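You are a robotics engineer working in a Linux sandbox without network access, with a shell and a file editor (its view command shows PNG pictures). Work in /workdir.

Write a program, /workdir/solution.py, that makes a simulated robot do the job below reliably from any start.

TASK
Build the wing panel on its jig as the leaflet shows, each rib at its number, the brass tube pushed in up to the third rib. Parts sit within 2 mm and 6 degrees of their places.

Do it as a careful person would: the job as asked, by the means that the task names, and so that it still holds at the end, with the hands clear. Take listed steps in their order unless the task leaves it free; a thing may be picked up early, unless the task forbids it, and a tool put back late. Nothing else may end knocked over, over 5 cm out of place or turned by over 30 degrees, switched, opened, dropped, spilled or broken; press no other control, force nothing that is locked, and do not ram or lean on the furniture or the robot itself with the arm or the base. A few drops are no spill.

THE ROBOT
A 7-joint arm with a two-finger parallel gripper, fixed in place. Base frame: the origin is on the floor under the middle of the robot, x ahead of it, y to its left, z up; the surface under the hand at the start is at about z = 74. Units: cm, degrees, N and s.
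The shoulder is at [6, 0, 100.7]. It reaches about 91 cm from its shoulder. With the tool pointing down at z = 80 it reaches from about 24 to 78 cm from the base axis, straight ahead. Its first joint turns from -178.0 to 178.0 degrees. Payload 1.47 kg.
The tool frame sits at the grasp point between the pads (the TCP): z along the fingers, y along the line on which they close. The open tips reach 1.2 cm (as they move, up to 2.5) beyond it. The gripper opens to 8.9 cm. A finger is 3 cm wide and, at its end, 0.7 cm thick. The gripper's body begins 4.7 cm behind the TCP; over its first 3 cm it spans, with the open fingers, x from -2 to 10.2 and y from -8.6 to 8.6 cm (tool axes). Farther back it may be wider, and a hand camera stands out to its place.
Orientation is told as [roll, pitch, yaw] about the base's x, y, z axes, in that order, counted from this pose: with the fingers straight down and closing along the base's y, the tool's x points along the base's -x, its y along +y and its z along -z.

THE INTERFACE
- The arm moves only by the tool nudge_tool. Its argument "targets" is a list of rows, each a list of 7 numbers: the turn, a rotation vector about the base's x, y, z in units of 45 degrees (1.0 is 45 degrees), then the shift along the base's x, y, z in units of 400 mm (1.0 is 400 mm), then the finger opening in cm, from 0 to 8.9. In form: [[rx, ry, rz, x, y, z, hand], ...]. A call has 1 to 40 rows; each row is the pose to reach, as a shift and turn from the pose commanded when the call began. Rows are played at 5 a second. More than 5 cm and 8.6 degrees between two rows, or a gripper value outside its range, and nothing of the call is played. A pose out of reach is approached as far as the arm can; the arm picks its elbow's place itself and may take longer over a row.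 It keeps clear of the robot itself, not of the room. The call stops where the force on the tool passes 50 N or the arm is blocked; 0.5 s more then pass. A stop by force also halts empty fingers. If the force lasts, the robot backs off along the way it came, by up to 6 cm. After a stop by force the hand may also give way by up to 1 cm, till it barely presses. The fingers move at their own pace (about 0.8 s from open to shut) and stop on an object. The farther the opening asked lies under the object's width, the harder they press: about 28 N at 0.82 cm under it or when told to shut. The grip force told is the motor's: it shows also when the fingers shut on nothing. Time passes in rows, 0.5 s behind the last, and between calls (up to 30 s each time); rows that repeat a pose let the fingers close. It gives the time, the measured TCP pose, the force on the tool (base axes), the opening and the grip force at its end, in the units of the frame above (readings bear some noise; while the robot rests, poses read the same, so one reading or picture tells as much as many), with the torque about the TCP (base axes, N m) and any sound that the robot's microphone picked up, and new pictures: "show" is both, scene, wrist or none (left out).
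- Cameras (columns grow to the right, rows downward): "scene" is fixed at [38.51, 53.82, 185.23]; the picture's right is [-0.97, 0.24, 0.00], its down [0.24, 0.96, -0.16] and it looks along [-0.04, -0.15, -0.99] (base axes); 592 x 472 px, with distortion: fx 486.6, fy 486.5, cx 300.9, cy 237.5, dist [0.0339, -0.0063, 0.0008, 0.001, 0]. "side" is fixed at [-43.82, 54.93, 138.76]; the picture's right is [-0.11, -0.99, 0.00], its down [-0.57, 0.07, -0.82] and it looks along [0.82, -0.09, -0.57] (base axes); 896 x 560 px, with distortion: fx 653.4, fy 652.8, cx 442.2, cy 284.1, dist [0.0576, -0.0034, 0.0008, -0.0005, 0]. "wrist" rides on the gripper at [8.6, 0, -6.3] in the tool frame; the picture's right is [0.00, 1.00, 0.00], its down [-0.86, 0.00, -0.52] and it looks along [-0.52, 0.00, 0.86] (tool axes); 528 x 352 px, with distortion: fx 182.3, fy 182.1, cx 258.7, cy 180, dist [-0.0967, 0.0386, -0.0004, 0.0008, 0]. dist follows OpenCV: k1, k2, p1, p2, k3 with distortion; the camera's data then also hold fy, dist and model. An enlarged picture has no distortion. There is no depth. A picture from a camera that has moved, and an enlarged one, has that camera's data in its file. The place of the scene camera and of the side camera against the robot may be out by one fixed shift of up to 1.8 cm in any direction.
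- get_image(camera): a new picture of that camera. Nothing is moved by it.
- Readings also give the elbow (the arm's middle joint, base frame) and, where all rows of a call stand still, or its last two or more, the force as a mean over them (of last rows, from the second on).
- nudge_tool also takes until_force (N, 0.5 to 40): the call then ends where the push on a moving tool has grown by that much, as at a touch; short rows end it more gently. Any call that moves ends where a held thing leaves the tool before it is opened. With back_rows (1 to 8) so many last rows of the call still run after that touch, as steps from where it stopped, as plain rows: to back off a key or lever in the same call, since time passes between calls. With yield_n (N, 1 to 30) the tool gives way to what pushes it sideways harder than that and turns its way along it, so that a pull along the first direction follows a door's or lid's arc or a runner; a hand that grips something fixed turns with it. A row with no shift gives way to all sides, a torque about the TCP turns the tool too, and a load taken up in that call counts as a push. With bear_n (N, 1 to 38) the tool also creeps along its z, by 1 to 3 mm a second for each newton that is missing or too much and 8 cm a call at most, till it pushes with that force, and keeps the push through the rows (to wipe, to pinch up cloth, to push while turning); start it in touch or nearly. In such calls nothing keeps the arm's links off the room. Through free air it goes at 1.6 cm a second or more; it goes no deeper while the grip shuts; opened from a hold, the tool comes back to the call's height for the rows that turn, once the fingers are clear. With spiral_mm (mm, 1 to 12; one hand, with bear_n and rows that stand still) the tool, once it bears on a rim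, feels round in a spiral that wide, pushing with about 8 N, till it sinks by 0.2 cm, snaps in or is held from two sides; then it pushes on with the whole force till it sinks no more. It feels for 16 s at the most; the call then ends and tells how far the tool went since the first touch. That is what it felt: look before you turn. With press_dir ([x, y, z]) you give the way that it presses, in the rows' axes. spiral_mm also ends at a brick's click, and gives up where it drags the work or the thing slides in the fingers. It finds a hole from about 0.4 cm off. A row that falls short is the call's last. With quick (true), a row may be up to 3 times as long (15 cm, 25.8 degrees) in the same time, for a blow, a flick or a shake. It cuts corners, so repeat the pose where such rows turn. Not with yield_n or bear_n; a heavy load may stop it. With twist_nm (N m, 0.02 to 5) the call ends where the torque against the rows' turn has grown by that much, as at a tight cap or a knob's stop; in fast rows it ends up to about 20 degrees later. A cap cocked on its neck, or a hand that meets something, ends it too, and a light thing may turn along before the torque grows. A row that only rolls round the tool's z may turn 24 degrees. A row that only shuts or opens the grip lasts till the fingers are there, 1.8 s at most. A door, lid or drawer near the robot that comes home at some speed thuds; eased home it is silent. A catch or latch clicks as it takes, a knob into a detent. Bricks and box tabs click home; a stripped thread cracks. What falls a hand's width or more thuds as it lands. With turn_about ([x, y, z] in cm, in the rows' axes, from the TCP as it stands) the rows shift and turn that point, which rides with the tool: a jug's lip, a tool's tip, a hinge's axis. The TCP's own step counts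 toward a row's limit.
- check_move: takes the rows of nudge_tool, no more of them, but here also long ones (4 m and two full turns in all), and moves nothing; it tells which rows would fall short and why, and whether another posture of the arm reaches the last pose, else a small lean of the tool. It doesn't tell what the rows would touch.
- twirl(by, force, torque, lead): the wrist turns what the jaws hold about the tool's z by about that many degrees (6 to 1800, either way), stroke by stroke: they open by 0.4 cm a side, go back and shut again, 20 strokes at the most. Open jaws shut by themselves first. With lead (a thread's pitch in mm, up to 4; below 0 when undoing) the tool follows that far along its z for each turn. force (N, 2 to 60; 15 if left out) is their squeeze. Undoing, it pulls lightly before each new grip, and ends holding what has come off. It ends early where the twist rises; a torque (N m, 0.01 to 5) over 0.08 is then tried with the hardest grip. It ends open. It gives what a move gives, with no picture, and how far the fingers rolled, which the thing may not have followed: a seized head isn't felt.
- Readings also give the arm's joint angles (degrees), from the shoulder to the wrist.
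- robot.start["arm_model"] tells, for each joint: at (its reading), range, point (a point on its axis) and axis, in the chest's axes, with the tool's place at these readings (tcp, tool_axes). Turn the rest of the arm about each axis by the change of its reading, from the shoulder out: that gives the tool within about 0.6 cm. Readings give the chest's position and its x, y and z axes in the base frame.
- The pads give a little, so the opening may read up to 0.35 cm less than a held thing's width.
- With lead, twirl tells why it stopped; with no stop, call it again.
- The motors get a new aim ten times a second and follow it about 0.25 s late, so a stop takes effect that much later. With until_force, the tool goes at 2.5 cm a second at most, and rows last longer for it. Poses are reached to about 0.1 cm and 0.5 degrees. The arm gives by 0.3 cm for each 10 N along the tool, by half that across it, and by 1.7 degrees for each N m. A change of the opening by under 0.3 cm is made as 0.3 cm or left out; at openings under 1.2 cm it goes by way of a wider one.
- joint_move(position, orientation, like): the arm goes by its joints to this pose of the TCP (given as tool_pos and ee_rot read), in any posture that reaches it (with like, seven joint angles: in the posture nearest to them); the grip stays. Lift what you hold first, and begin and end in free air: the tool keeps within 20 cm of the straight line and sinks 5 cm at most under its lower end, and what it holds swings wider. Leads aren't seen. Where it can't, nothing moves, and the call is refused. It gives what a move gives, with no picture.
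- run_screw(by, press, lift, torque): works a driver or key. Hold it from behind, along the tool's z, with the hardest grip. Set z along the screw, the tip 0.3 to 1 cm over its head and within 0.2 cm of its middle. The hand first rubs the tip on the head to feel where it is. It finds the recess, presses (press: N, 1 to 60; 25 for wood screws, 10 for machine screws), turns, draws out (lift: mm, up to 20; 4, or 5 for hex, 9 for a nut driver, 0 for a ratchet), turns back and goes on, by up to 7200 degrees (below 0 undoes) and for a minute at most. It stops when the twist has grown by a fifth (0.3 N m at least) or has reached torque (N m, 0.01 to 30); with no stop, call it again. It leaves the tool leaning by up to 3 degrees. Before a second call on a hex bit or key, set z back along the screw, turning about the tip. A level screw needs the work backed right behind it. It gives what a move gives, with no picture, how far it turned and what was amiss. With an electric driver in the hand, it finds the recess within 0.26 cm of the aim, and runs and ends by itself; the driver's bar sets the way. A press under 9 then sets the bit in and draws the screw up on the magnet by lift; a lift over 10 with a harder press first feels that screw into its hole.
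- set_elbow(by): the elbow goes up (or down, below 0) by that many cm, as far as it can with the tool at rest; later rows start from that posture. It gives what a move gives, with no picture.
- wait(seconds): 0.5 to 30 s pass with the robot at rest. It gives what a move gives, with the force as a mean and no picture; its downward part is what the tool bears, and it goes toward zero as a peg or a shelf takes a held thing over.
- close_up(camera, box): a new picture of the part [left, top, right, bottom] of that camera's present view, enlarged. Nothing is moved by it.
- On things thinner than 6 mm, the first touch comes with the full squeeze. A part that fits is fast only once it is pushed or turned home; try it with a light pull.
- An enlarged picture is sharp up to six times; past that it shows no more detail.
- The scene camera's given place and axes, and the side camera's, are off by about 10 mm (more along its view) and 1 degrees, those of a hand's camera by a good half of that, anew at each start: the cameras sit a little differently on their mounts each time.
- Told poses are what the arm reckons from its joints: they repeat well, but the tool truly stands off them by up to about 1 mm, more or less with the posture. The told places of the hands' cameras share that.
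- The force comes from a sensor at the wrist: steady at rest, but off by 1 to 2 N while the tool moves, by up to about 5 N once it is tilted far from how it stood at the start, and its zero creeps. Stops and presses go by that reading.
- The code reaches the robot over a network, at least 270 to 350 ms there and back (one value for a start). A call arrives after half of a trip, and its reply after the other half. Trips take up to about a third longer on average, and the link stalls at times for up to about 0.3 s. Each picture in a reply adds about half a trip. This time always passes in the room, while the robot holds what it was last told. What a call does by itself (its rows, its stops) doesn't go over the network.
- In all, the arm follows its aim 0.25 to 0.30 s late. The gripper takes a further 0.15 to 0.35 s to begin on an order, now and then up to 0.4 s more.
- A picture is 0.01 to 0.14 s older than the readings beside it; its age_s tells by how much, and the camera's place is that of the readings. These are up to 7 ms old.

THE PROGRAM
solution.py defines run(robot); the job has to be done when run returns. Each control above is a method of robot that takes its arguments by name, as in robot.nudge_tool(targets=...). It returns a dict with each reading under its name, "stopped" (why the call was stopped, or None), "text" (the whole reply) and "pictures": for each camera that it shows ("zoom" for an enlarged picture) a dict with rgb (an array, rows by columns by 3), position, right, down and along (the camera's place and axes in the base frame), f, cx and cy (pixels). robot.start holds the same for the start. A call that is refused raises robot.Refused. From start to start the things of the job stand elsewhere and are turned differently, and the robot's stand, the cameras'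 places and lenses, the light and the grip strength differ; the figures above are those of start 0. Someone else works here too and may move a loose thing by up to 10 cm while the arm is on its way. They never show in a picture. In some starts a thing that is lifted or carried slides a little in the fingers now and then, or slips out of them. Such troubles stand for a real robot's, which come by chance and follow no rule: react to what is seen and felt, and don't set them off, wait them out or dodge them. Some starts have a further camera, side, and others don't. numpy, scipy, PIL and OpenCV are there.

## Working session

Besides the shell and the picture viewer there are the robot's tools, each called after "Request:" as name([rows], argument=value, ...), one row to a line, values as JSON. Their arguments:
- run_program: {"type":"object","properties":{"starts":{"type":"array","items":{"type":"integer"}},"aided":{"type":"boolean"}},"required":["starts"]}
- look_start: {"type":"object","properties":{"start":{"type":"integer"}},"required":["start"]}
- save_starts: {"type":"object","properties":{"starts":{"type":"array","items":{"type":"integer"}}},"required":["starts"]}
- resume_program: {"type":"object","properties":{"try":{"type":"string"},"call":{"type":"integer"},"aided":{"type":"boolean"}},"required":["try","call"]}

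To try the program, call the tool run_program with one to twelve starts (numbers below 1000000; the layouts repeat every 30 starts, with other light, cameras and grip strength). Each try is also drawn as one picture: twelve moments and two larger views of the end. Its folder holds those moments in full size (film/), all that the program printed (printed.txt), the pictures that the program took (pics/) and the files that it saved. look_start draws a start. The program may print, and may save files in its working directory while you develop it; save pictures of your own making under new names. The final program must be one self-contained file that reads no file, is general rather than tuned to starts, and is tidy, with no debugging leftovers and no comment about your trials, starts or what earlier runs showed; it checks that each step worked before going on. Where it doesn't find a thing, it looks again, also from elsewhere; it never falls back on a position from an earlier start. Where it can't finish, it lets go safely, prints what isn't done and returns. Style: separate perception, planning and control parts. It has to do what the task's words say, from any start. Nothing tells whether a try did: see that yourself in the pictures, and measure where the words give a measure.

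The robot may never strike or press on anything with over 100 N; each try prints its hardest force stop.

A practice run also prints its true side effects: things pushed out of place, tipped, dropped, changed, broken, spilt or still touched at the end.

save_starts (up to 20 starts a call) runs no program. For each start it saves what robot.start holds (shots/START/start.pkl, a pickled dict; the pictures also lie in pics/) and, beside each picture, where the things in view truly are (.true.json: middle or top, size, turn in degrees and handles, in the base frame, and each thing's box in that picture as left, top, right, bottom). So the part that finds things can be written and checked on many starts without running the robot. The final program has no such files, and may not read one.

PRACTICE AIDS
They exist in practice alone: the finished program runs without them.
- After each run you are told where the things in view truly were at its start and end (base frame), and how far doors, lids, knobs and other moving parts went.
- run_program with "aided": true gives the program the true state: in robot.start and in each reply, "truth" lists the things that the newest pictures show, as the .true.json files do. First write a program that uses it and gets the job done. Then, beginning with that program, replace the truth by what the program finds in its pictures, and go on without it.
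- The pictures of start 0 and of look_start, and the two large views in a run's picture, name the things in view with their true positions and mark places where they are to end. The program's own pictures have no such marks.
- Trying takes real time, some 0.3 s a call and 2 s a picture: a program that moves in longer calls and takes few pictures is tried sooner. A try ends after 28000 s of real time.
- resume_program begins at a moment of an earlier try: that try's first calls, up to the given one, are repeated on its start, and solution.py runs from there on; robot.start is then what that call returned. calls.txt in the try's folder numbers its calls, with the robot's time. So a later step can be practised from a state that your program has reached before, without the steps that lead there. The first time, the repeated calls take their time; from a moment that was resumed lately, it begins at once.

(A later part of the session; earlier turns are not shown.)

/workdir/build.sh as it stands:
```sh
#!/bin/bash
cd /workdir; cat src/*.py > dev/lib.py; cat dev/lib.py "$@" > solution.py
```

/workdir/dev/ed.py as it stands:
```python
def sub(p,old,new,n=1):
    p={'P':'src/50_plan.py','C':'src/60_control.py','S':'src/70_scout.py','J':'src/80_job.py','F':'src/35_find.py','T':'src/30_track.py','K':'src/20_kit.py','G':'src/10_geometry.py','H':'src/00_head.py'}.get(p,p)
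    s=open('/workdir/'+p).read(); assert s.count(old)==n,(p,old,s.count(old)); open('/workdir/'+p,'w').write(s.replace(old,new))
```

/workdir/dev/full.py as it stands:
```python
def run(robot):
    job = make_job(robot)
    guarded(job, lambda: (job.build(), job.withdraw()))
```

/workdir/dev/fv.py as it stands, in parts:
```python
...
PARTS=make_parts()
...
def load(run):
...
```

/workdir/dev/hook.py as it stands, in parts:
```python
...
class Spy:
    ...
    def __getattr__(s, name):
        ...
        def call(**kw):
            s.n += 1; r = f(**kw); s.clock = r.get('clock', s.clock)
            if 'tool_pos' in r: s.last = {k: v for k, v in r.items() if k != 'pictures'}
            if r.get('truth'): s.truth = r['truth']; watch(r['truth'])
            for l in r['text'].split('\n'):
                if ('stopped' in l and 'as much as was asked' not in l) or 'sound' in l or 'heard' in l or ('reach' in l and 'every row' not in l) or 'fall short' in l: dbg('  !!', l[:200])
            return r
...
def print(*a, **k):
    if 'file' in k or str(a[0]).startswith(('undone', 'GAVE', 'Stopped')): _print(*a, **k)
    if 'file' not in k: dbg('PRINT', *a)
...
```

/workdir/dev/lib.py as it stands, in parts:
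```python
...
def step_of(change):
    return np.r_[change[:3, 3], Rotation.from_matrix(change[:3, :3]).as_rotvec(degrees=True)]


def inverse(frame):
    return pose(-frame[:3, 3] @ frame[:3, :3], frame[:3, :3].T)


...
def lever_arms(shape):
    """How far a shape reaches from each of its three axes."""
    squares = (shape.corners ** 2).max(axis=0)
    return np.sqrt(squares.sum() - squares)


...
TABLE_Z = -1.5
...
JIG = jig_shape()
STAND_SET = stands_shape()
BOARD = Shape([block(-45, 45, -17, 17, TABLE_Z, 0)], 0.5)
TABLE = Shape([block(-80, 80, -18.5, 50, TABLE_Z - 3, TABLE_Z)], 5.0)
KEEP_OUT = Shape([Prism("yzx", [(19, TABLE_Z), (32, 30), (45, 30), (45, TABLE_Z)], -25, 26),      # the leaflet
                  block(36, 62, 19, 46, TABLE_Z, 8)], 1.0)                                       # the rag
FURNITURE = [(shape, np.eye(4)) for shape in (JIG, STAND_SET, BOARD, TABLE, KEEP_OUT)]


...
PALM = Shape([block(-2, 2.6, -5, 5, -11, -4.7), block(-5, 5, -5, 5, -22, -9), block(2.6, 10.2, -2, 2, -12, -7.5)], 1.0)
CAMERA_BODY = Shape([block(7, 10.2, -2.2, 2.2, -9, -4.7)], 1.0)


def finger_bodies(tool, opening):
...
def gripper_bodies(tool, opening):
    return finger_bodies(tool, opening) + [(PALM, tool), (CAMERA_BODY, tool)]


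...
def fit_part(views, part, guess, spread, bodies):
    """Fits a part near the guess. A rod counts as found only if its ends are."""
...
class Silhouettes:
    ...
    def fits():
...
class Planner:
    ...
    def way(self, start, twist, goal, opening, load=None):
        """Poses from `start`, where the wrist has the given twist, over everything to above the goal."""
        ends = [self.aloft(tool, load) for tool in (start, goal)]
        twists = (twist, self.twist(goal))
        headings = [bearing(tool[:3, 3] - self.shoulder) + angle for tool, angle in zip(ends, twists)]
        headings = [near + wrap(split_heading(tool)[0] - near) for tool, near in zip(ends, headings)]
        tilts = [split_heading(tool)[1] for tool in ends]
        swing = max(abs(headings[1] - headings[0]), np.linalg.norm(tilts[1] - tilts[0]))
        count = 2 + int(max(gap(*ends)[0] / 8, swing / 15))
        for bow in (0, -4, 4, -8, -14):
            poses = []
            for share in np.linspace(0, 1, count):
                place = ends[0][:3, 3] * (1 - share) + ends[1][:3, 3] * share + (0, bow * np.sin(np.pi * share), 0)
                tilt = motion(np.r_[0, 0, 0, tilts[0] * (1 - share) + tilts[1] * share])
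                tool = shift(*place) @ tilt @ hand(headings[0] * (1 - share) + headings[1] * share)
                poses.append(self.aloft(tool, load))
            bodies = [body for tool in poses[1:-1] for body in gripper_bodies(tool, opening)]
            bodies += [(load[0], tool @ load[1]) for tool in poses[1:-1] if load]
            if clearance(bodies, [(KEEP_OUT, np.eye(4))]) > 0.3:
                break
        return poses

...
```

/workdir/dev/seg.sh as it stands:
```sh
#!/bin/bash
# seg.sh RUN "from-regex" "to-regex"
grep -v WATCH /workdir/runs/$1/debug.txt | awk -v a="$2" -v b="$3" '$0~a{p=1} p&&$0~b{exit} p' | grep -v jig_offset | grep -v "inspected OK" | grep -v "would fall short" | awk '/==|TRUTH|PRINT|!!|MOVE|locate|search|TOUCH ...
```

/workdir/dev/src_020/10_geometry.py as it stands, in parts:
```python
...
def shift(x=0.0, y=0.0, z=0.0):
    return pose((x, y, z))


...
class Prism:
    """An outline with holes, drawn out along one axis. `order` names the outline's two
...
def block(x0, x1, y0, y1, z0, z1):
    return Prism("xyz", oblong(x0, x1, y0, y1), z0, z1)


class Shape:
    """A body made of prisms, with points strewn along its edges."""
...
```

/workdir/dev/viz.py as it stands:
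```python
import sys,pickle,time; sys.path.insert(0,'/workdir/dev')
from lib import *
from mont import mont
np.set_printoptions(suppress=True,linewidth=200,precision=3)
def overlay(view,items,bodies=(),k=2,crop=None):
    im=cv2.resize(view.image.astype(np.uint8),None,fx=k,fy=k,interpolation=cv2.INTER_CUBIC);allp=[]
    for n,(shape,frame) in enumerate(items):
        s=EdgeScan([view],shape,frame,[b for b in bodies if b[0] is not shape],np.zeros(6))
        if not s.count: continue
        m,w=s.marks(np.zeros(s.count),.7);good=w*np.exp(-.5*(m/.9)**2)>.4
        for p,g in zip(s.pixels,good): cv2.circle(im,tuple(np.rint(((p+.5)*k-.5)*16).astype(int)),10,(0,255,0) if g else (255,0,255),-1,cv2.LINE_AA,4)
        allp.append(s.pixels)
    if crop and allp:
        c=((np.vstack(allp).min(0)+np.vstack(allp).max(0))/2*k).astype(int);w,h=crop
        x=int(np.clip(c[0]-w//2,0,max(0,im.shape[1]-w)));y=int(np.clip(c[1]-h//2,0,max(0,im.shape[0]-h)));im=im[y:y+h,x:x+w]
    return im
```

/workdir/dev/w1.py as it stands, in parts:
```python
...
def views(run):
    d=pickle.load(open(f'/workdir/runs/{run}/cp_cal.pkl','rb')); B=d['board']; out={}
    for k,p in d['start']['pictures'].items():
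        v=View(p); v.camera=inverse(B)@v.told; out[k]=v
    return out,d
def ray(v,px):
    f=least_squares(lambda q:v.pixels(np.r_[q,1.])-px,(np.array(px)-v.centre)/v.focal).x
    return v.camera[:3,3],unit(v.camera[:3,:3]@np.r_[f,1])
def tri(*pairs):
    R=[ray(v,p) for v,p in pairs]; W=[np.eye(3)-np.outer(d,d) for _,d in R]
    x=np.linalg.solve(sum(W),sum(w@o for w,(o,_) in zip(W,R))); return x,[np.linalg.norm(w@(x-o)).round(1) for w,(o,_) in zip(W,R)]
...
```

View /workdir/v/m.png

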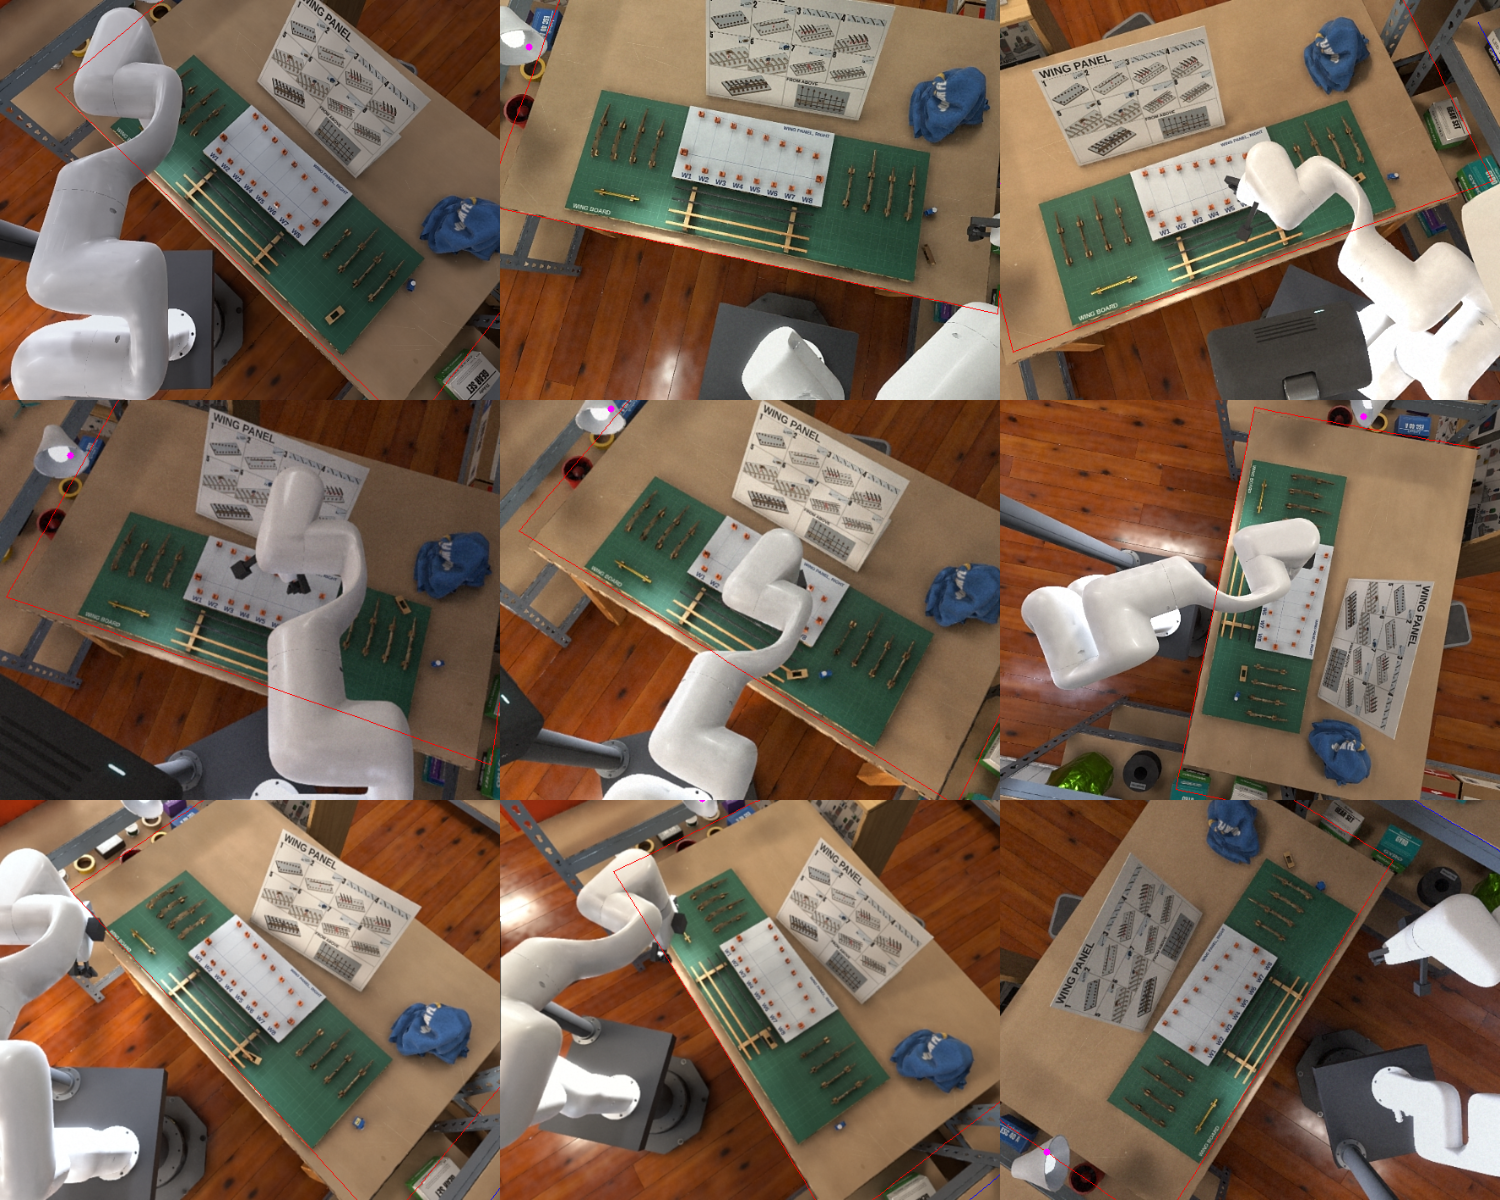

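```bash
cd /workdir/dev; cat > w4.py <<'E'
from w1 import *
S={r:views(r)[0] for r in ('025_start11','025_start13','025_start14','023_start62')}
k=1.184
b,e=tri((S['025_start11']['side'],np.array((191,648))/1.6),(S['025_start11']['scene'],k*np.array((17,35.))),(S['025_start13']['scene'],k*np.array((63,55.))),(S['023_start62']['scene'],k*np.array((47,363.))),(S['025_start14']['scene'],k*np.array((97,15.))))
print('bulb',b,e)
v=S['025_start11']['side']; D=np.linalg.norm(b-v.camera[:3,3]); print('radius',72/1.6*D/v.focal[0])
for p in ((213,577),(200,722),(232,640),(85,650)):
    o,d=ray(v,np.array(p)/1.6); print(p,o+d*D)
E
python3 w4.py; cd ..; grep -n "def clearance" -A22 src/10_geometry.py; grep -n "class Shape" -A45 src/10_geometry.py; grep -h "^\[[0-9]*\] board" runs/02[345]*/debug.txt | sed 's/.*shoulder//' | sort | uniq
```

```text
bulb [-52.9  12.4  27.4] [np.float64(0.5), np.float64(2.7), np.float64(0.6), np.float64(0.4), np.float64(2.1)]
radius 6.516024557846902
(213, 577) [-48.2  14.   29.9]
(200, 722) [-56.3   8.3  23.7]
(232, 640) [-50.5  10.4  26.5]
(85, 650) [-58.4  16.5  29.7]
207:def clearance(bodies, others, limit=1.0):
208-    """The least gap between two lists of (shape, pose); at most `limit`."""
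209-    for (shape, frame), (other, other_frame) in itertools.product(bodies, others):
210-        relative = inverse(other_frame) @ frame
211-        corners = carry(relative, shape.corners)
212-        reach = max(limit, 0.01)
213-        if (corners.min(axis=0) < other.most + reach).all() and (corners.max(axis=0) > other.least - reach).all():
214-            limit = min(limit, other.distance(carry(relative, shape.points), reach),
215-                        shape.distance(carry(inverse(relative), other.points), reach))
216-    return limit
217-
218-
154:class Shape:
155-    """A body made of prisms, with points strewn along its edges."""
156-
157-    def __init__(self, prisms, spacing=0.2):
158-        self.prisms = list(prisms)
159-        rows = []
160-        for prism in self.prisms:
161-            for start, end, left, right in prism.edges():
162-                length = np.linalg.norm(end - start)
163-                count = max(1, round(length / spacing))
164-                places = start + np.outer((np.arange(count) + 0.5) / count, end - start)
165-                rest = np.r_[(end - start) / count, left, right]
166-                rows.append(np.c_[places, np.tile(rest, (count, 1))])
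167-        self.points, self.strides, self.left, self.right = np.split(np.vstack(rows), 4, axis=1)
168-        self.least = np.min([prism.least for prism in self.prisms], axis=0)
169-        self.most = np.max([prism.most for prism in self.prisms], axis=0)
170-        self.corners = np.array(list(itertools.product(*zip(self.least, self.most))))
171-        beside, across = (self.contains(self.points + 0.003 * side * (self.left - self.right)) for side in (1, -1))
172-        self.seam = (beside | across) & ~self.contains(self.points + 0.003 * (self.left + self.right))
173-
174-    def contains(self, points):
175-        return np.any([prism.contains(points) for prism in self.prisms], axis=0)
176-
177-    def detail(self, kept):
178-        """The same body, with only those edge points left to be looked for."""
179-        result = copy.copy(self)
180-        result.seam = self.seam | ~kept
181-        return result
182-
183-    def outline(self, eye):
184-        """Which edge points lie on a contour, and which on a sharp crease that faces the eye."""
185-        rays = eye - self.points
186-        left, right = (rays * self.left).sum(axis=1) > 0, (rays * self.right).sum(axis=1) > 0
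187-        sharp = (self.left * self.right).sum(axis=1) < 0.8
188-        return (left != right) & ~self.seam, left & right & sharp & ~self.seam
189-
190-    def hides(self, points, eye):
191-        hidden = np.zeros(len(points), bool)
192-        for prism in self.prisms:
193-            hidden |= prism.hides(points, eye)
194-        return hidden
195-
196-    def distance(self, points, limit):
197-        points = points[((points > self.least - limit) & (points < self.most + limit)).all(axis=1)]
198-        return min(prism.distance(points, limit) for prism in self.prisms) if len(points) else limit
199-
 [  5.22 -53.73  25.27]
 [  5.29 -53.72  25.27]
 [ 10.18 -53.75  25.29]
 [ 10.24 -43.73  25.24]
 [ 10.24 -48.57  25.4 ]
 [ 10.32 -43.71  25.27]
 [ 10.33 -48.71  25.24]
 [ 10.4  -48.68  25.27]
 [ 15.12 -53.72  25.28]
 [ 15.98 -36.97  25.24]
 [ 20.19 -43.76  25.28]
 [ 20.2  -43.82  25.23]
 [ 20.28 -43.69  25.22]
 [ 20.31 -43.69  25.26]
 [ 20.99 -41.93  25.22]
 [ 21.04 -41.91  25.29]
```

```bash
cd /workdir/dev; python3 - <<'E'
from ed import sub
sub('K','''KEEP_OUT = Shape([Prism("yzx", [(19, TABLE_Z), (32, 30), (45, 30), (45, TABLE_Z)], -25, 26),      # the leaflet
                  block(36, 62, 19, 46, TABLE_Z, 8)], 1.0)                                       # the rag
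FURNITURE = [(shape, np.eye(4)) for shape in (JIG, STAND_SET, BOARD, TABLE, KEEP_OUT)]
''','''LEAFLET = Shape([Prism("yzx", [(19, TABLE_Z), (32, 30), (45, 30), (45, TABLE_Z)], -25, 26)], 1.0)
RAG = Shape([block(36, 62, 19, 46, TABLE_Z, 8)], 1.0)
LAMP = Shape([Prism("xyz", [(-56.5, 4.3), (-48.5, 8.5), (-46.7, 17), (-62, 30), (-75, 20)], 19.5, 44)], 1.0)
SHELF = Shape([block(-15, 15, -70, 60, -20, 90)], 5.0)
KEEP_OUT = [(LEAFLET, np.eye(4)), (RAG, np.eye(4)), (LAMP, np.eye(4)), (SHELF, shift(x=-82)), (SHELF, shift(x=82))]
FURNITURE = [(shape, np.eye(4)) for shape in (JIG, STAND_SET, BOARD, TABLE)] + KEEP_OUT
''')
sub('K','''CAMERA_BODY = Shape([block(7, 10.2, -2.2, 2.2, -9, -4.7)], 1.0)
''','''CAMERA_BODY = Shape([block(7, 10.2, -2.2, 2.2, -9, -4.7)], 1.0)
WRIST = Shape([block(-6, 6, -6, 6, -31, -22)], 2.0)
''')
sub('K','[(PALM, tool), (CAMERA_BODY, tool)]','[(PALM, tool), (CAMERA_BODY, tool), (WRIST, tool)]')
sub('P','[(KEEP_OUT, np.eye(4))]','KEEP_OUT',2)
sub('dev/hook.py',"or 'fall short' in l:","or 'fall short' in l or 'lean' in l or 'touch' in l or 'struck' in l:")
E
cd ..; grep -n "def shp" -A6 dev/fv.py; grep -n "class Prism" -A22 src/10_geometry.py; W=175 dev/seg.sh 025_start12 "== rear stringer step 1 " "== front stringer step 1" | grep -v "==" | head -90
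```

```text
6:def shp(n):
7-    if hasattr(lib,n): return getattr(lib,n)
8-    return next(p.shape for p in PARTS if p.name==n)
9-def load(run):
10-    import glob
11-    d=glob.glob(f'/workdir/runs/{run}*')[0]
12-    F=pickle.load(open(d+'/fits.pkl','rb'))
71:class Prism:
72-    """An outline with holes, drawn out along one axis. `order` names the outline's two
73-    axes and then that one."""
74-
75-    def __init__(self, order, outline, low, high, holes=()):
76-        self.order = ["xyz".index(name) for name in order]
77-        self.low, self.high = min(low, high), max(low, high)
78-        self.rings = [self._wound(outline, 1)] + [self._wound(hole, -1) for hole in holes]
79-        self.starts = np.vstack(self.rings)
80-        self.sides = np.vstack([np.roll(ring, -1, axis=0) - ring for ring in self.rings])
81-        self.least = self._lift(self.starts.min(axis=0), self.low)
82-        self.most = self._lift(self.starts.max(axis=0), self.high)
83-
84-    @staticmethod
85-    def _wound(ring, sense):
86-        ring = np.array(ring, float)
87-        area = cv2.contourArea(ring.astype(np.float32), oriented=True)
88-        return ring if area * sense > 0 else ring[::-1]
89-
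90-    def _lift(self, flat, height):
91-        point = np.zeros(3)
92-        point[self.order] = flat[0], flat[1], height
93-        return point
[461] MOVE rear stringer seat from [0. -5.9 1.4 0. -0.1 -0.] grip [4.5 -0. 1.7] hd 180 tilt [-0. -0. 0.] op 1.4
[480] move TOUCH at [4.63 7.5 5.54] togo [-0.09 -0.03 -1.03] f [-0.2 -0.8 0.7] w 0.49
[495] MOVE rear stringer seat from [0.2 7.5 3.5 0. 0. -0.2] grip [4.5 -0. 1.7] hd 180 tilt [0. 0. 0.] op 1.4
[504] move TOUCH at [5.06 7.52 7.2] togo [0.12 -0.1 -1.98] f [-0.3 -0.7 0.5] w 1.44
[505] PRINT rear stringer: the fingers met something
[511] fit#126 locate rear stringer guess [0.7 7.4 3.5 0. 0. -0.2] -> [0.3 7.4 3.8 0. 0. -0.2] t 2.3
[540] MOVE rear stringer seat from [0.3 7.4 3.8 0. 0. -0.2] grip [4.5 -0. 2.1] hd 180 tilt [0. 0. 0.] op 1.1
[559] move TOUCH at [4.47 7.56 5.84] togo [0.07 -0.09 -0.9] f [-0.1 -1. 1.2] w 0.49
[601] MOVE rear stringer seat from [-0. 7.6 3.5 0. -0. 0.1] grip [-4.5 -0. 1.7] hd -180 tilt [0. -0. 0.] op 1.4
[620] move TOUCH at [-4.49 7.52 5.18] togo [0.06 -0.03 -0.64] f [-0.6 -1. 0.8] w 0.49
[664] MOVE rear stringer seat from [0.3 7.5 3.5 -0. 0. -0.] grip [4.5 -0. 2.4] hd 180 tilt [0. 0. 0.] op 1.1
[681] move TOUCH at [4.58 7.5 5.86] togo [-0.02 -0. -0.59] f [-0.3 -1.3 1.3] w 0.49
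[723] MOVE rear stringer lay to [0. -12.2 1.4 0. 0. 0.] from [-0.5 7.6 3.5 0. 0. -0.] grip [4.5 0. 2.4] hd 180 tilt [-0. -20. 0.] op 1.1
[726] PRINT rear stringer: it is no longer where it was
[732] fit#244 locate rear stringer guess [-0.5 7.6 3.5 0. 0. -0.] -> [-0.6 7.4 3.8 0. 0.1 -0.1] t 2.2
[761] MOVE rear stringer lay to [0. -12.2 1.4 0. 0. 0.] from [-0.6 7.4 3.8 0. 0.1 -0.1] grip [-8.1 0. 2.] hd 180 tilt [-0. -0. 0.] op 1.1
[779] move TOUCH at [-8.23 -12.2 3.42] togo [0.11 -0. -0.93] f [-0.6 -1.1 0.4] w 0.49
[789] fit#269 locate rear stringer guess [-0.1 -12.1 1.4 -0. 0.1 0.3] -> [-0.2 -12.2 1.4 -0. 0. 0.2] t 1.6
[817] MOVE rear stringer seat from [-0.2 -12.2 1.4 -0. 0. 0.2] grip [4.5 -0. 1.7] hd -180 tilt [-0. 0. 0.] op 1.4
[836] move TOUCH at [4.47 7.56 5.56] togo [0.04 -0.07 -0.96] f [-0.5 -1.1 1.] w 0.49
[851] MOVE rear stringer seat from [0.2 7.6 3.5 0. 0. -0.2] grip [4.5 -0. 1.7] hd 180 tilt [0. 0. 0.] op 1.4
[860] move TOUCH at [5.17 7.44 7.23] togo [0.05 0.02 -2.] f [-0.1 -1.2 1.3] w 1.44
[861] PRINT rear stringer: the fingers met something
[867] fit#303 locate rear stringer guess [0.7 7.5 3.5 0. 0. -0.2] -> [0.2 7.5 3.8 0. 0.1 -0.3] t 1.9
[896] MOVE rear stringer seat from [0.2 7.5 3.8 0. 0.1 -0.3] grip [4.5 -0. 2.1] hd 180 tilt [0. 0. 0.] op 1.4
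[915] move TOUCH at [4.52 7.54 5.85] togo [0.06 -0.05 -0.93] f [-0.1 -0.9 0.5] w 0.49
[959] MOVE rear stringer seat from [0.2 7.5 3.5 0. -0. 0.2] grip [4.5 -0. 2.4] hd -180 tilt [0. -0. 0.] op 1.4
[978] move TOUCH at [4.52 7.51 5.81] togo [0.01 -0.06 -0.64] f [0.1 -0.8 1.1] w 0.49
[998] fit#366 locate rear stringer guess [0. 7.5 3.8 0. 0. 0.] -> [-2.2 7.5 3.8 0. 0.1 -0.3] t 5.2
[1048] MOVE rear stringer lay to [39. -10. 0.7 0. 0.1 -0.] from [-2.2 7.5 3.8 0. 0.1 -0.3] grip [-2.7 0. 2.] hd 180 tilt [-0. -0. 0.] op 1.1
[1065] move TOUCH at [36.28 -9.99 2.53] togo [0.01 -0.01 -0.8] f [-0.2 -0.6 0.7] w 0.49
[1075] fit#391 locate rear stringer guess [39. -10. 0.5 -0. 0.1 0.] -> [40.6 -10. 0.2 0. 0.1 -0.4] t 4.6
[1142] PRINT rear stringer: no way was found to take hold of it
[1148] fit#414 locate rear stringer guess [40.6 -10. 0.2 0. 0.1 -0.4] -> [40.6 -10. 0.2 0. 0.1 -0.4] t 1.6
[1149] MOVE rear stringer lay to [0. -12.2 1.4 0. 0. 180.] from [40.6 -10. 0.2 0. 0.1 -0.4] grip [8.1 0. 2.] hd 180 tilt [-0. -0. 0.] op 1.8
[1167] move TOUCH at [-8.13 -12.09 3.39] togo [0.07 -0.11 -0.95] f [-0.1 -0.8 1.] w 0.49
[1176] fit#417 locate rear stringer guess [-0.1 -12.1 1.4 -0. -0.1 -0.1] -> [-0. -12.2 1.4 -0. -0.1 -0.1] t 1.6
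[1177] MOVE rear stringer seat from [-0. -12.2 1.4 -0. -0.1 -0.1] grip [4.5 -0. 1.7] hd 180 tilt [-0. -0. 0.] op 1.4
[1195] move TOUCH at [4.51 7.5 5.49] togo [0. -0.04 -0.94] f [-0.1 -0.9 1.3] w 0.49
[1210] MOVE rear stringer seat from [0.2 7.5 3.5 0. 0.1 -0.1] grip [4.5 -0. 1.7] hd 180 tilt [0. 0. 0.] op 1.4
[1217] move TOUCH at [5.19 7.38 7.24] togo [-0.01 -0. -2.01] f [0.1 -1.1 1.9] w 1.4
[1218] PRINT rear stringer: the fingers met something
[1224] fit#429 locate rear stringer guess [0.7 7.4 3.5 0. 0.1 -0.1] -> [0.2 7.4 3.8 0. 0.1 -0.1] t 2.2
[1253] MOVE rear stringer seat from [0.2 7.4 3.8 0. 0.1 -0.1] grip [4.5 -0. 2.1] hd 180 tilt [0. 0. 0.] op 1.4
[1270] move TOUCH at [4.51 7.49 5.9] togo [-0.01 -0.03 -0.9] f [0.1 -0.5 1.5] w 0.49
```

```bash
cd /workdir; awk '/== rear stringer step 1 /{p=1} /== front stringer step 1/{p=0} p' runs/025_start12/debug.txt | grep -E "(wide|ends)/(inspect|sight).*stringer|ends/insp" | sed -E 's/ +/ /g' | cut -c1-110 | head -50
```

```text
[464] fit#115 wide/sight_closely rear stringer d [ 0. 0.01 -0.01 -0. 0.01 -0.14] m 0.84 501
[494] fit#122 wide/inspect rear stringer d [ 0. 0.04 -0.35 0. 0. -0.18] m 0.78 946
[494] fit#123 ends/inspect ? d [ 0.2 -0. 0. 0. 0. 0. ] m 0.32 27
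[498] fit#124 wide/sight_closely rear stringer d [-0. -0.11 -0. 0. 0.01 -0.01] m 0.77 423
[538] fit#137 ends/inspect ? d [-0.01 -0. 0. 0. 0. 0. ] m 0.66 33
[543] fit#149 wide/sight_closely rear stringer d [-0. 0. -0.01 0. 0.09 -0.04] m 0.78 454
[573] fit#156 wide/inspect rear stringer d [ 0. 0.06 -0.35 0. -0.02 0.08] m 0.79 944
[573] fit#157 ends/inspect ? d [-0.02 0. 0. 0. 0. 0. ] m 0.32 27
[600] fit#168 ends/inspect ? d [-0.01 -0. 0. 0. 0. 0. ] m 0.68 33
[604] fit#180 wide/sight_closely rear stringer d [ 0. -0.12 0.01 0. -0.03 -0.02] m 0.89 443
[634] fit#187 wide/inspect rear stringer d [-0. 0.01 -0.35 -0. 0.01 -0.01] m 0.77 948
[634] fit#188 ends/inspect ? d [0.25 0. 0. 0. 0. 0. ] m 0.27 27
[661] fit#199 ends/inspect ? d [-0.11 0. -0. 0. 0. 0. ] m 0.39 18
[667] fit#211 wide/sight_closely rear stringer d [-0. -0.09 0. 0.01 -0.03 -0.04] m 0.77 420
[695] fit#218 wide/inspect rear stringer d [-0. 0.05 -0.36 0. 0.01 -0.05] m 0.76 940
[695] fit#219 ends/inspect ? d [-0.49 -0. -0. 0. 0. 0. ] m 0.35 27
[722] fit#230 ends/inspect ? d [-0.01 -0. -0. 0. 0. 0. ] m 0.55 33
[726] fit#242 wide/sight_closely rear stringer d [-0. -0.11 0.01 0.01 -0.02 -0.03] m 0.74 368
[759] fit#255 ends/inspect ? d [-0. -0. -0. 0. 0. 0.] m 0.7 33
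[764] fit#267 wide/sight_closely rear stringer d [ 0. 0. 0. 0. -0. 0.07] m 0.91 439
[816] fit#280 ends/inspect ? d [-0.01 -0. 0. 0. 0. 0. ] m 0.69 33
[820] fit#292 wide/sight_closely rear stringer d [-0. 0.01 -0.01 0.01 0.01 -0.03] m 0.85 502
[850] fit#299 wide/inspect rear stringer d [ 0. 0.09 -0.34 0. 0.01 -0.21] m 0.78 953
[850] fit#300 ends/inspect ? d [ 0.23 -0. 0. 0. 0. 0. ] m 0.34 27
[854] fit#301 wide/sight_closely rear stringer d [-0. -0.1 0. 0.01 0.01 -0.02] m 0.79 458
[894] fit#314 ends/inspect ? d [-0.01 -0. 0. 0. 0. 0. ] m 0.63 33
[899] fit#326 wide/sight_closely rear stringer d [ 0. 0.02 0. 0. -0. 0.06] m 0.81 473
[929] fit#333 wide/inspect rear stringer d [ 0. 0.04 -0.35 0. -0.03 0.15] m 0.78 954
[929] fit#334 ends/inspect ? d [0.23 0. 0. 0. 0. 0. ] m 0.27 27
[956] fit#345 ends/inspect ? d [-0.01 -0. 0. 0. 0. 0. ] m 0.68 33
[962] fit#357 wide/sight_closely rear stringer d [ 0. -0.09 -0. 0. -0.01 -0.17] m 0.79 449
[992] fit#364 wide/inspect rear stringer d [ 0. 0.1 -0.35 0. 0.01 -0.2 ] m 0.78 954
[992] fit#365 ends/inspect ? d [ 0.47 -0. 0. 0. 0. 0. ] m 0.16 27
[1025] fit#377 ends/inspect ? d [-0.01 -0. 0. 0. 0. 0. ] m 0.67 33
[1051] fit#389 wide/sight_closely rear stringer d [ 0. -0.01 0. 0. -0.01 0.13] m 0.86 480
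[1102] fit#402 ends/inspect ? d [-0. 0. -0. 0. 0. 0.] m 0.61 33
[1153] fit#415 wide/sight_closely rear stringer d [ 0. -0.03 0. 0. -0.01 0.15] m 0.91 476
[1181] fit#418 wide/sight_closely rear stringer d [-0. 0.01 -0.01 0.01 0.07 0. ] m 0.83 501
[1209] fit#425 wide/inspect rear stringer d [-0. 0.02 -0.35 0. 0.06 -0.07] m 0.76 944
[1209] fit#426 ends/inspect ? d [ 0.15 -0. 0. 0. 0. 0. ] m 0.3 27
[1213] fit#427 wide/sight_closely rear stringer d [-0. -0.13 0. 0.01 -0. -0.03] m 0.78 419
[1251] fit#440 ends/inspect ? d [-0.01 -0. 0. 0. 0. 0. ] m 0.59 33
[1256] fit#452 wide/sight_closely rear stringer d [-0. -0.02 -0.02 0. 0.14 0.05] m 0.79 438
[1284] fit#459 wide/inspect rear stringer d [-0. -0.1 0.02 0. -0. -0.01] m 0.74 978
[1284] fit#460 ends/inspect ? d [-0.08 0. -0. 0. 0. 0. ] m 0.42 27
```

```bash
cd /workdir; python3 - <<'E'
s=open('dev/fv.py').read()
s=s.replace("    if hasattr(lib,n): return getattr(lib,n)\n","    if hasattr(lib,n): return lib.LEAFLET if n=='KEEP_OUT' else getattr(lib,n)\n")
open('dev/fv.py','w').write(s); print(s)
E
./build.sh dev/hook.py dev/full.py; COLS=2 python3 dev/fv.py 025_start12 122
```

```text
# usage: fv.py RUN fit# [fit# ...]   -> v/m.png
import sys; sys.path.insert(0,'/workdir/dev')
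from viz import *
import lib,os
PARTS=make_parts()
def shp(n):
    if hasattr(lib,n): return lib.LEAFLET if n=='KEEP_OUT' else getattr(lib,n)
    return next(p.shape for p in PARTS if p.name==n)
def load(run):
    import glob
    d=glob.glob(f'/workdir/runs/{run}*')[0]
    F=pickle.load(open(d+'/fits.pkl','rb'))
    def V(x):
        v=View.__new__(View); v.__dict__.update(x); p=f"{d}/views/{x['vid']}"; v.image=(cv2.imread(p+'.png') if os.path.exists(p+'.png') else np.load(p+'.npy')).astype(np.float32)
        v.screens=[(shp(s),f) for s,f in x['screens']]; return v
    def get(k):
        f=dict(F[k]); f['views']=[V(x) for x in f['views']]; f['bodies']=[(shp(s),x) for s,x in f['bodies'] if s!='?']
        if 'shape' in f: f['name']=f['shape']; f['shape']=shp(f['shape'])
        return f
    return get
if __name__=='__main__':
    import os
    get=load(sys.argv[1]); ims=[]; k=float(os.environ.get('K',1.5)); crop=eval(os.environ.get('CROP','None'))
    for n in sys.argv[2:]:
        f=get(int(n))
        for v in f['views']:
            if 'shape' in f and not os.environ.get('RAW'): ims.append(overlay(v,[(f['shape'],f['pose'])],f['bodies'],k,crop))
            else: ims.append(cv2.resize(v.image.astype(np.uint8),None,fx=k,fy=k,interpolation=cv2.INTER_CUBIC))
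    mont(ims,'/workdir/v/m.png',int(os.environ.get('COLS',2)))
```

View /workdir/v/m.png

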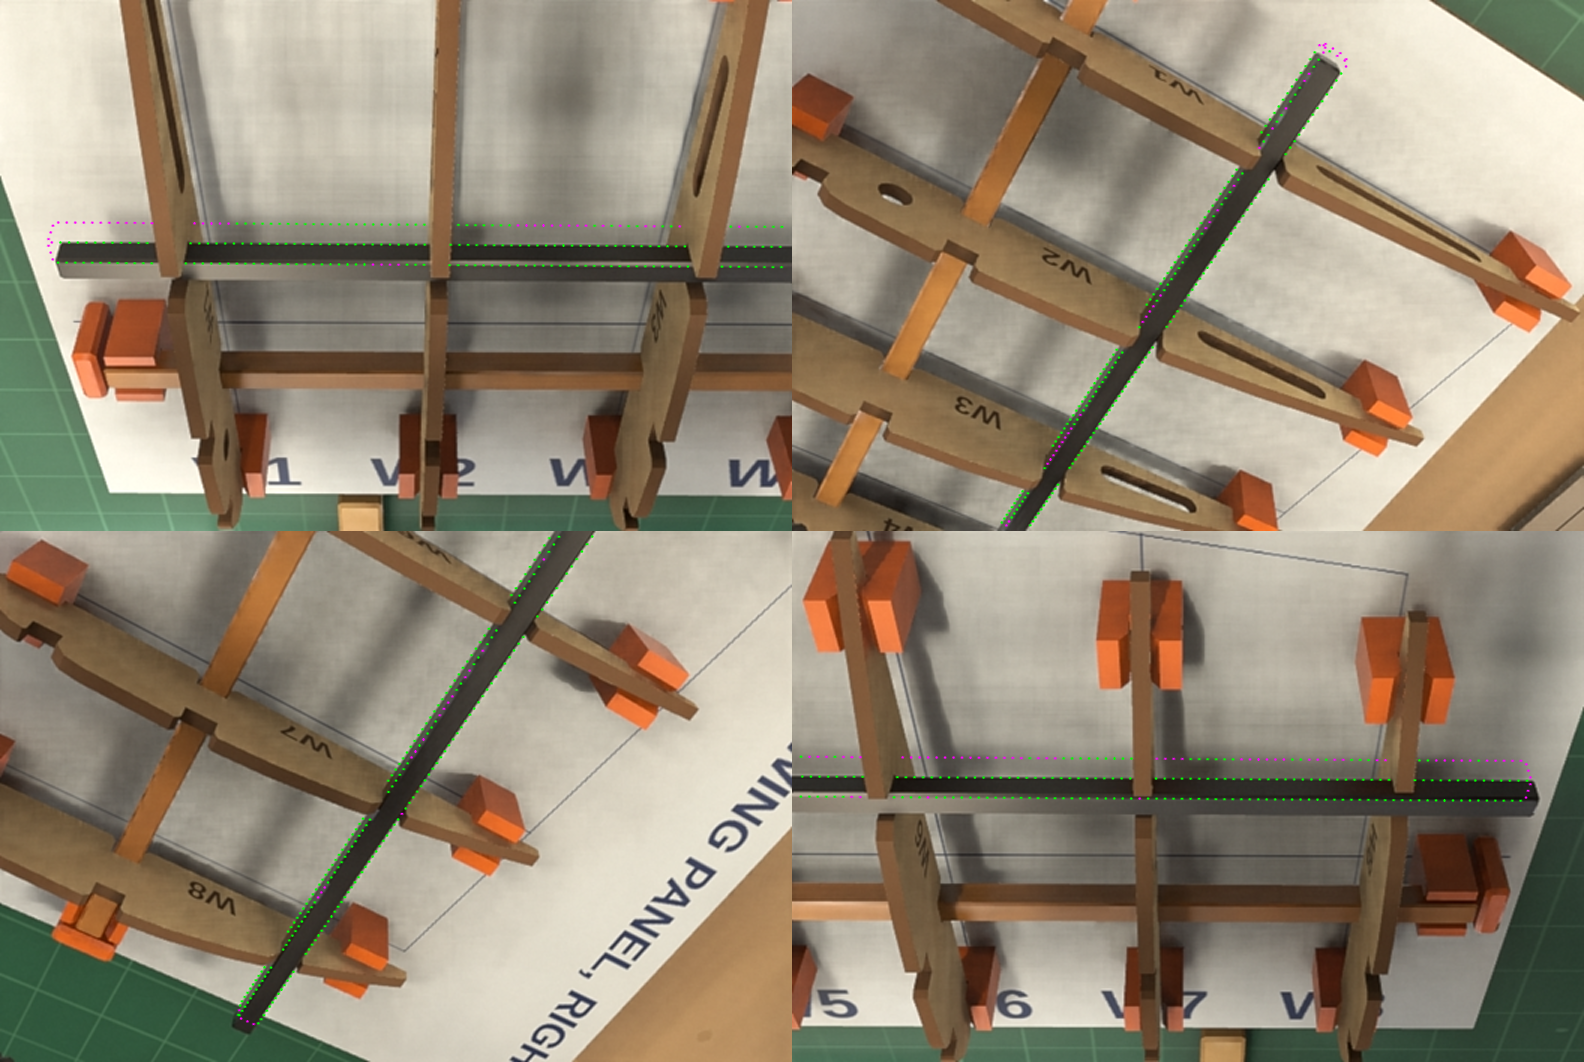

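```bash
cd /workdir; cat > dev/w5.py <<'E'
import sys; sys.path.insert(0,'/workdir/dev')
from fv import *
import re
np.set_printoptions(precision=2,suppress=True)
for run in sys.argv[1:]:
    get=load(run); F=pickle.load(open(f'/workdir/runs/{run}/fits.pkl','rb')); last=None
    for k,r in enumerate(F):
        if r['who']!='wide/inspect' or r['shape'] not in('lower spar','rear stringer'): continue
        key=(r['views'][0]['vid'],tuple(r['guess'][:3,3]))
        if key==last: continue
        last=key; part=next(p for p in PARTS if np.allclose(p.seat,r['guess']))
        if part.name=='lower spar' and len(r['views'])>4: continue
        f=get(k); sp=np.r_[0.2, 0.2, 0.2, np.minimum(3, 12 / lever_arms(part.shape))]; sp[3]=0
        out=[]
        for share in (1,.25):
            a=fit_part(f['views'],part,part.seat,share*sp,f['bodies']); out.append(f"{step_of(inverse(part.seat)@a.pose)[[0,1,2,4,5]]} {a.match:.2f}")
        print(run[-2:],k,part.name[:7],len(f['views']),*out,flush=True)
E
(python3 dev/w5.py 025_start11 025_start10 > v/a.txt &  python3 dev/w5.py 025_start12 > v/b.txt; wait); cat v/a.txt; head -45 v/b.txt
```

```text
11 24 lower s 4 [-0.06 -0.01 -0.02 -0.15 -0.07] 0.75 [-0.06 -0.01 -0.02 -0.15 -0.07] 0.75
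11 120 rear st 4 [-0.07  0.02  0.01  0.01 -0.09] 0.58 [-0.07  0.02  0.01  0.   -0.08] 0.57
11 129 front s 4 [ 0.1   0.08 -0.13 -0.8  -0.36] 0.51 [ 0.1   0.08 -0.13 -0.8  -0.36] 0.51
11 138 front s 4 [-0.1  -0.05  0.01  0.01  0.02] 0.56 [-0.1  -0.05  0.01  0.01  0.02] 0.56
11 162 rear st 9 [-0.01 -0.05  0.   -0.03  0.04] 0.69 [-0.01 -0.05  0.   -0.03  0.04] 0.69
11 164 front s 9 [-0.11 -0.02  0.01  0.    0.03] 0.66 [-0.11 -0.02  0.01  0.    0.03] 0.66
11 173 upper s 4 [ 0.1  -0.02 -0.02 -0.15 -0.23] 0.61 [ 0.1  -0.02 -0.02 -0.15 -0.23] 0.61
11 205 rear st 9 [ 0.05  0.01  0.01 -0.01 -0.26] 0.71 [ 0.04  0.01  0.01 -0.   -0.25] 0.71
11 207 front s 9 [ 0.01  0.04  0.01  0.02 -0.23] 0.61 [ 0.01  0.04  0.01  0.02 -0.22] 0.61
11 209 upper s 9 [ 0.15 -0.   -0.03  0.   -0.28] 0.75 [ 0.15 -0.   -0.03  0.   -0.28] 0.76
11 215 upper s 4 [ 0.08  0.   -0.02 -0.09 -0.35] 0.55 [ 0.1  -0.01  0.01  0.03 -0.3 ] 0.55
11 246 rear st 9 [ 0.02  0.01  0.   -0.03 -0.23] 0.73 [ 0.02  0.01  0.   -0.03 -0.22] 0.73
11 248 front s 9 [-0.01  0.04  0.02 -0.06 -0.21] 0.65 [-0.01  0.04  0.02 -0.06 -0.2 ] 0.64
11 250 upper s 9 [ 0.14 -0.01 -0.03 -0.09 -0.26] 0.78 [ 0.14 -0.01 -0.03 -0.08 -0.25] 0.78
11 279 rear st 9 [ 0.01  0.01  0.   -0.   -0.26] 0.70 [ 0.02  0.01  0.   -0.   -0.26] 0.71
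11 281 front s 9 [ 0.01  0.04  0.01  0.02 -0.23] 0.64 [ 0.01  0.04  0.01  0.01 -0.23] 0.64
11 283 upper s 9 [ 0.13 -0.01 -0.04 -0.   -0.28] 0.80 [ 0.13 -0.01 -0.04 -0.01 -0.28] 0.81
10 22 lower s 4 [ 0.02 -0.03  0.02  0.02 -0.  ] 0.75 [ 0.02 -0.03  0.02  0.02 -0.  ] 0.75
10 107 rear st 4 [-0.01  0.03  0.02  0.02 -0.11] 0.54 [-0.01  0.03  0.02  0.02 -0.11] 0.54
10 116 front s 4 [-0.03 -0.    0.01 -0.    0.09] 0.64 [-0.03 -0.    0.01 -0.    0.09] 0.64
10 125 upper s 4 [-0.16 -0.04 -0.01  0.04 -0.22] 0.69 [-0.16 -0.04 -0.01  0.03 -0.21] 0.69
10 134 upper s 4 [ 0.05 -0.03 -0.04 -0.13  0.06] 0.69 [ 0.04 -0.04 -0.01  0.    0.1 ] 0.72
10 158 rear st 9 [ 0.08 -0.06  0.    0.02  0.08] 0.76 [ 0.08 -0.06  0.    0.02  0.08] 0.76
10 160 front s 9 [-0.05 -0.05 -0.01  0.01  0.08] 0.76 [-0.05 -0.04 -0.    0.02  0.06] 0.76
10 162 upper s 9 [ 0.06 -0.04 -0.04 -0.02  0.13] 0.83 [ 0.06 -0.04 -0.04 -0.02  0.12] 0.83
10 196 rear st 9 [ 0.13 -0.02  0.02  0.07 -0.07] 0.70 [ 0.13 -0.02  0.02  0.06 -0.07] 0.70
10 198 front s 9 [ 0.04  0.    0.02  0.07 -0.08] 0.70 [ 0.04 -0.    0.02  0.06 -0.07] 0.69
10 200 upper s 9 [ 0.23 -0.03 -0.02  0.02 -0.01] 0.80 [ 0.23 -0.03 -0.02  0.02 -0.01] 0.80
10 206 upper s 4 [ 0.18 -0.03  0.01  0.03 -0.04] 0.60 [ 0.21 -0.03  0.01  0.03 -0.04] 0.60
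10 235 rear st 9 [ 0.11 -0.09  0.02  0.02 -0.03] 0.72 [ 0.11 -0.09  0.01  0.03 -0.02] 0.72
10 237 front s 9 [-0.04 -0.05  0.01  0.03 -0.03] 0.67 [-0.04 -0.05  0.01  0.03 -0.03] 0.67
10 264 rear st 9 [ 0.09 -0.09  0.01  0.01 -0.02] 0.74 [ 0.09 -0.09  0.01  0.01 -0.01] 0.74
10 266 front s 9 [-0.04 -0.05  0.    0.05 -0.04] 0.65 [-0.04 -0.05  0.    0.04 -0.04] 0.66
10 275 upper s 4 [-0.01 -0.01 -0.01 -0.02 -0.07] 0.67 [-0.01 -0.01 -0.01 -0.03 -0.07] 0.66
10 304 rear st 9 [ 0.1  -0.04  0.01 -0.   -0.08] 0.66 [ 0.1  -0.04  0.01 -0.   -0.08] 0.65
10 306 front s 9 [-0.04  0.    0.   -0.   -0.06] 0.65 [-0.04  0.    0.   -0.01 -0.06] 0.65
10 308 upper s 9 [ 0.01 -0.01 -0.04 -0.04 -0.07] 0.79 [ 0.01 -0.01 -0.04 -0.03 -0.07] 0.79
10 317 lower s 4 [ 0.04 -0.04 -0.02 -0.01 -0.02] 0.74 [ 0.04 -0.04 -0.02 -0.01 -0.02] 0.73
12 24 lower s 4 [-0.04 -0.   -0.05 -0.    0.02] 0.35 [ 0.   -0.01 -0.01 -0.13 -0.02] 0.50
12 34 lower s 4 [ 0.05  0.01 -0.04  0.   -0.01] 0.76 [ 0.05  0.01 -0.04  0.   -0.01] 0.76
12 40 lower s 4 [ 0.05 -0.   -0.05 -0.01 -0.02] 0.76 [ 0.05 -0.   -0.05 -0.01 -0.02] 0.76
12 122 rear st 4 [ 0.2   0.04 -0.35  0.   -0.18] 0.47 [ 0.07 -0.07  0.02 -0.01 -0.17] 0.60
12 156 rear st 4 [-0.02  0.06 -0.35 -0.02  0.08] 0.47 [-0.12 -0.05  0.02 -0.02  0.08] 0.55
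12 187 rear st 4 [ 0.25  0.01 -0.35  0.01 -0.01] 0.42 [-0.02 -0.09  0.02  0.   -0.01] 0.58
12 218 rear st 4 [-0.49  0.05 -0.36  0.01 -0.05] 0.50 [-0.61 -0.06  0.01  0.01 -0.05] 0.63
12 299 rear st 4 [ 0.23  0.09 -0.34  0.01 -0.21] 0.49 [ 0.09 -0.02  0.03  0.01 -0.21] 0.58
12 333 rear st 4 [ 0.23  0.04 -0.35 -0.03  0.15] 0.42 [-0.02 -0.07  0.02 -0.03  0.15] 0.55
12 364 rear st 4 [ 0.47  0.1  -0.35  0.01 -0.2 ] 0.31 [-0.6  -0.01  0.02  0.01 -0.2 ] 0.64
12 425 rear st 4 [ 0.15  0.02 -0.35  0.06 -0.07] 0.45 [ 0.02 -0.09  0.03  0.06 -0.07] 0.63
12 459 rear st 4 [-0.08 -0.1   0.02 -0.   -0.01] 0.57 [-0.08 -0.1   0.02 -0.   -0.01] 0.57
12 483 rear st 9 [-0.11 -0.09  0.01  0.   -0.02] 0.72 [-0.11 -0.09  0.01  0.   -0.02] 0.72
12 492 front s 4 [ 0.13 -0.03  0.01  0.04  0.09] 0.61 [ 0.13 -0.03  0.01  0.04  0.09] 0.61
12 501 upper s 4 [-0.09 -0.02 -0.07  0.04 -0.12] 0.71 [-0.09 -0.02 -0.07  0.04 -0.12] 0.71
12 542 rear st 9 [ 0.01 -0.03  0.02  0.02 -0.14] 0.69 [ 0.01 -0.03  0.02  0.02 -0.14] 0.69
12 544 front s 9 [ 0.36  0.    0.01  0.03 -0.13] 0.71 [ 0.37 -0.    0.01  0.02 -0.12] 0.71
12 546 upper s 9 [ 0.27 -0.02 -0.03 -0.02 -0.11] 0.79 [ 0.27 -0.02 -0.03 -0.03 -0.11] 0.79
12 552 upper s 4 [ 0.28 -0.03 -0.08  0.01 -0.1 ] 0.71 [ 0.28 -0.03 -0.08  0.   -0.1 ] 0.71
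12 558 front s 4 [ 0.42 -0.03  0.01  0.01 -0.08] 0.53 [ 0.35 -0.03  0.01  0.01 -0.08] 0.54
12 585 rear st 9 [ 0.02 -0.1  -0.    0.04 -0.01] 0.73 [ 0.02 -0.1  -0.    0.04 -0.01] 0.73
12 612 rear st 9 [ 0.04 -0.09  0.01  0.04 -0.02] 0.74 [ 0.04 -0.09  0.01  0.03 -0.02] 0.74
12 621 front s 4 [ 0.12  0.02  0.01  0.06 -0.34] 0.62 [ 0.12  0.02  0.01  0.06 -0.33] 0.62
12 630 upper s 4 [-0.02 -0.01 -0.07  0.03  0.19] 0.73 [-0.02 -0.01 -0.07  0.03  0.19] 0.73
12 663 rear st 9 [ 0.01 -0.02  0.01  0.01  0.16] 0.65 [ 0.01 -0.02  0.01  0.01  0.16] 0.65
12 665 front s 9 [ 0.07 -0.01  0.01  0.01  0.12] 0.67 [ 0.07 -0.01  0.01  0.01  0.11] 0.67
12 667 upper s 9 [-0.04 -0.02 -0.04 -0.04  0.19] 0.81 [-0.04 -0.02 -0.04 -0.03  0.19] 0.81
12 696 rear st 9 [ 0.02 -0.02  0.01  0.    0.15] 0.67 [ 0.02 -0.02  0.01  0.01  0.15] 0.67
12 698 front s 9 [ 0.07 -0.01  0.01 -0.01  0.13] 0.68 [ 0.07 -0.01  0.01  0.    0.13] 0.68
12 700 upper s 9 [-0.04 -0.02 -0.04 -0.04  0.2 ] 0.74 [-0.04 -0.02 -0.04 -0.03  0.19] 0.75
```

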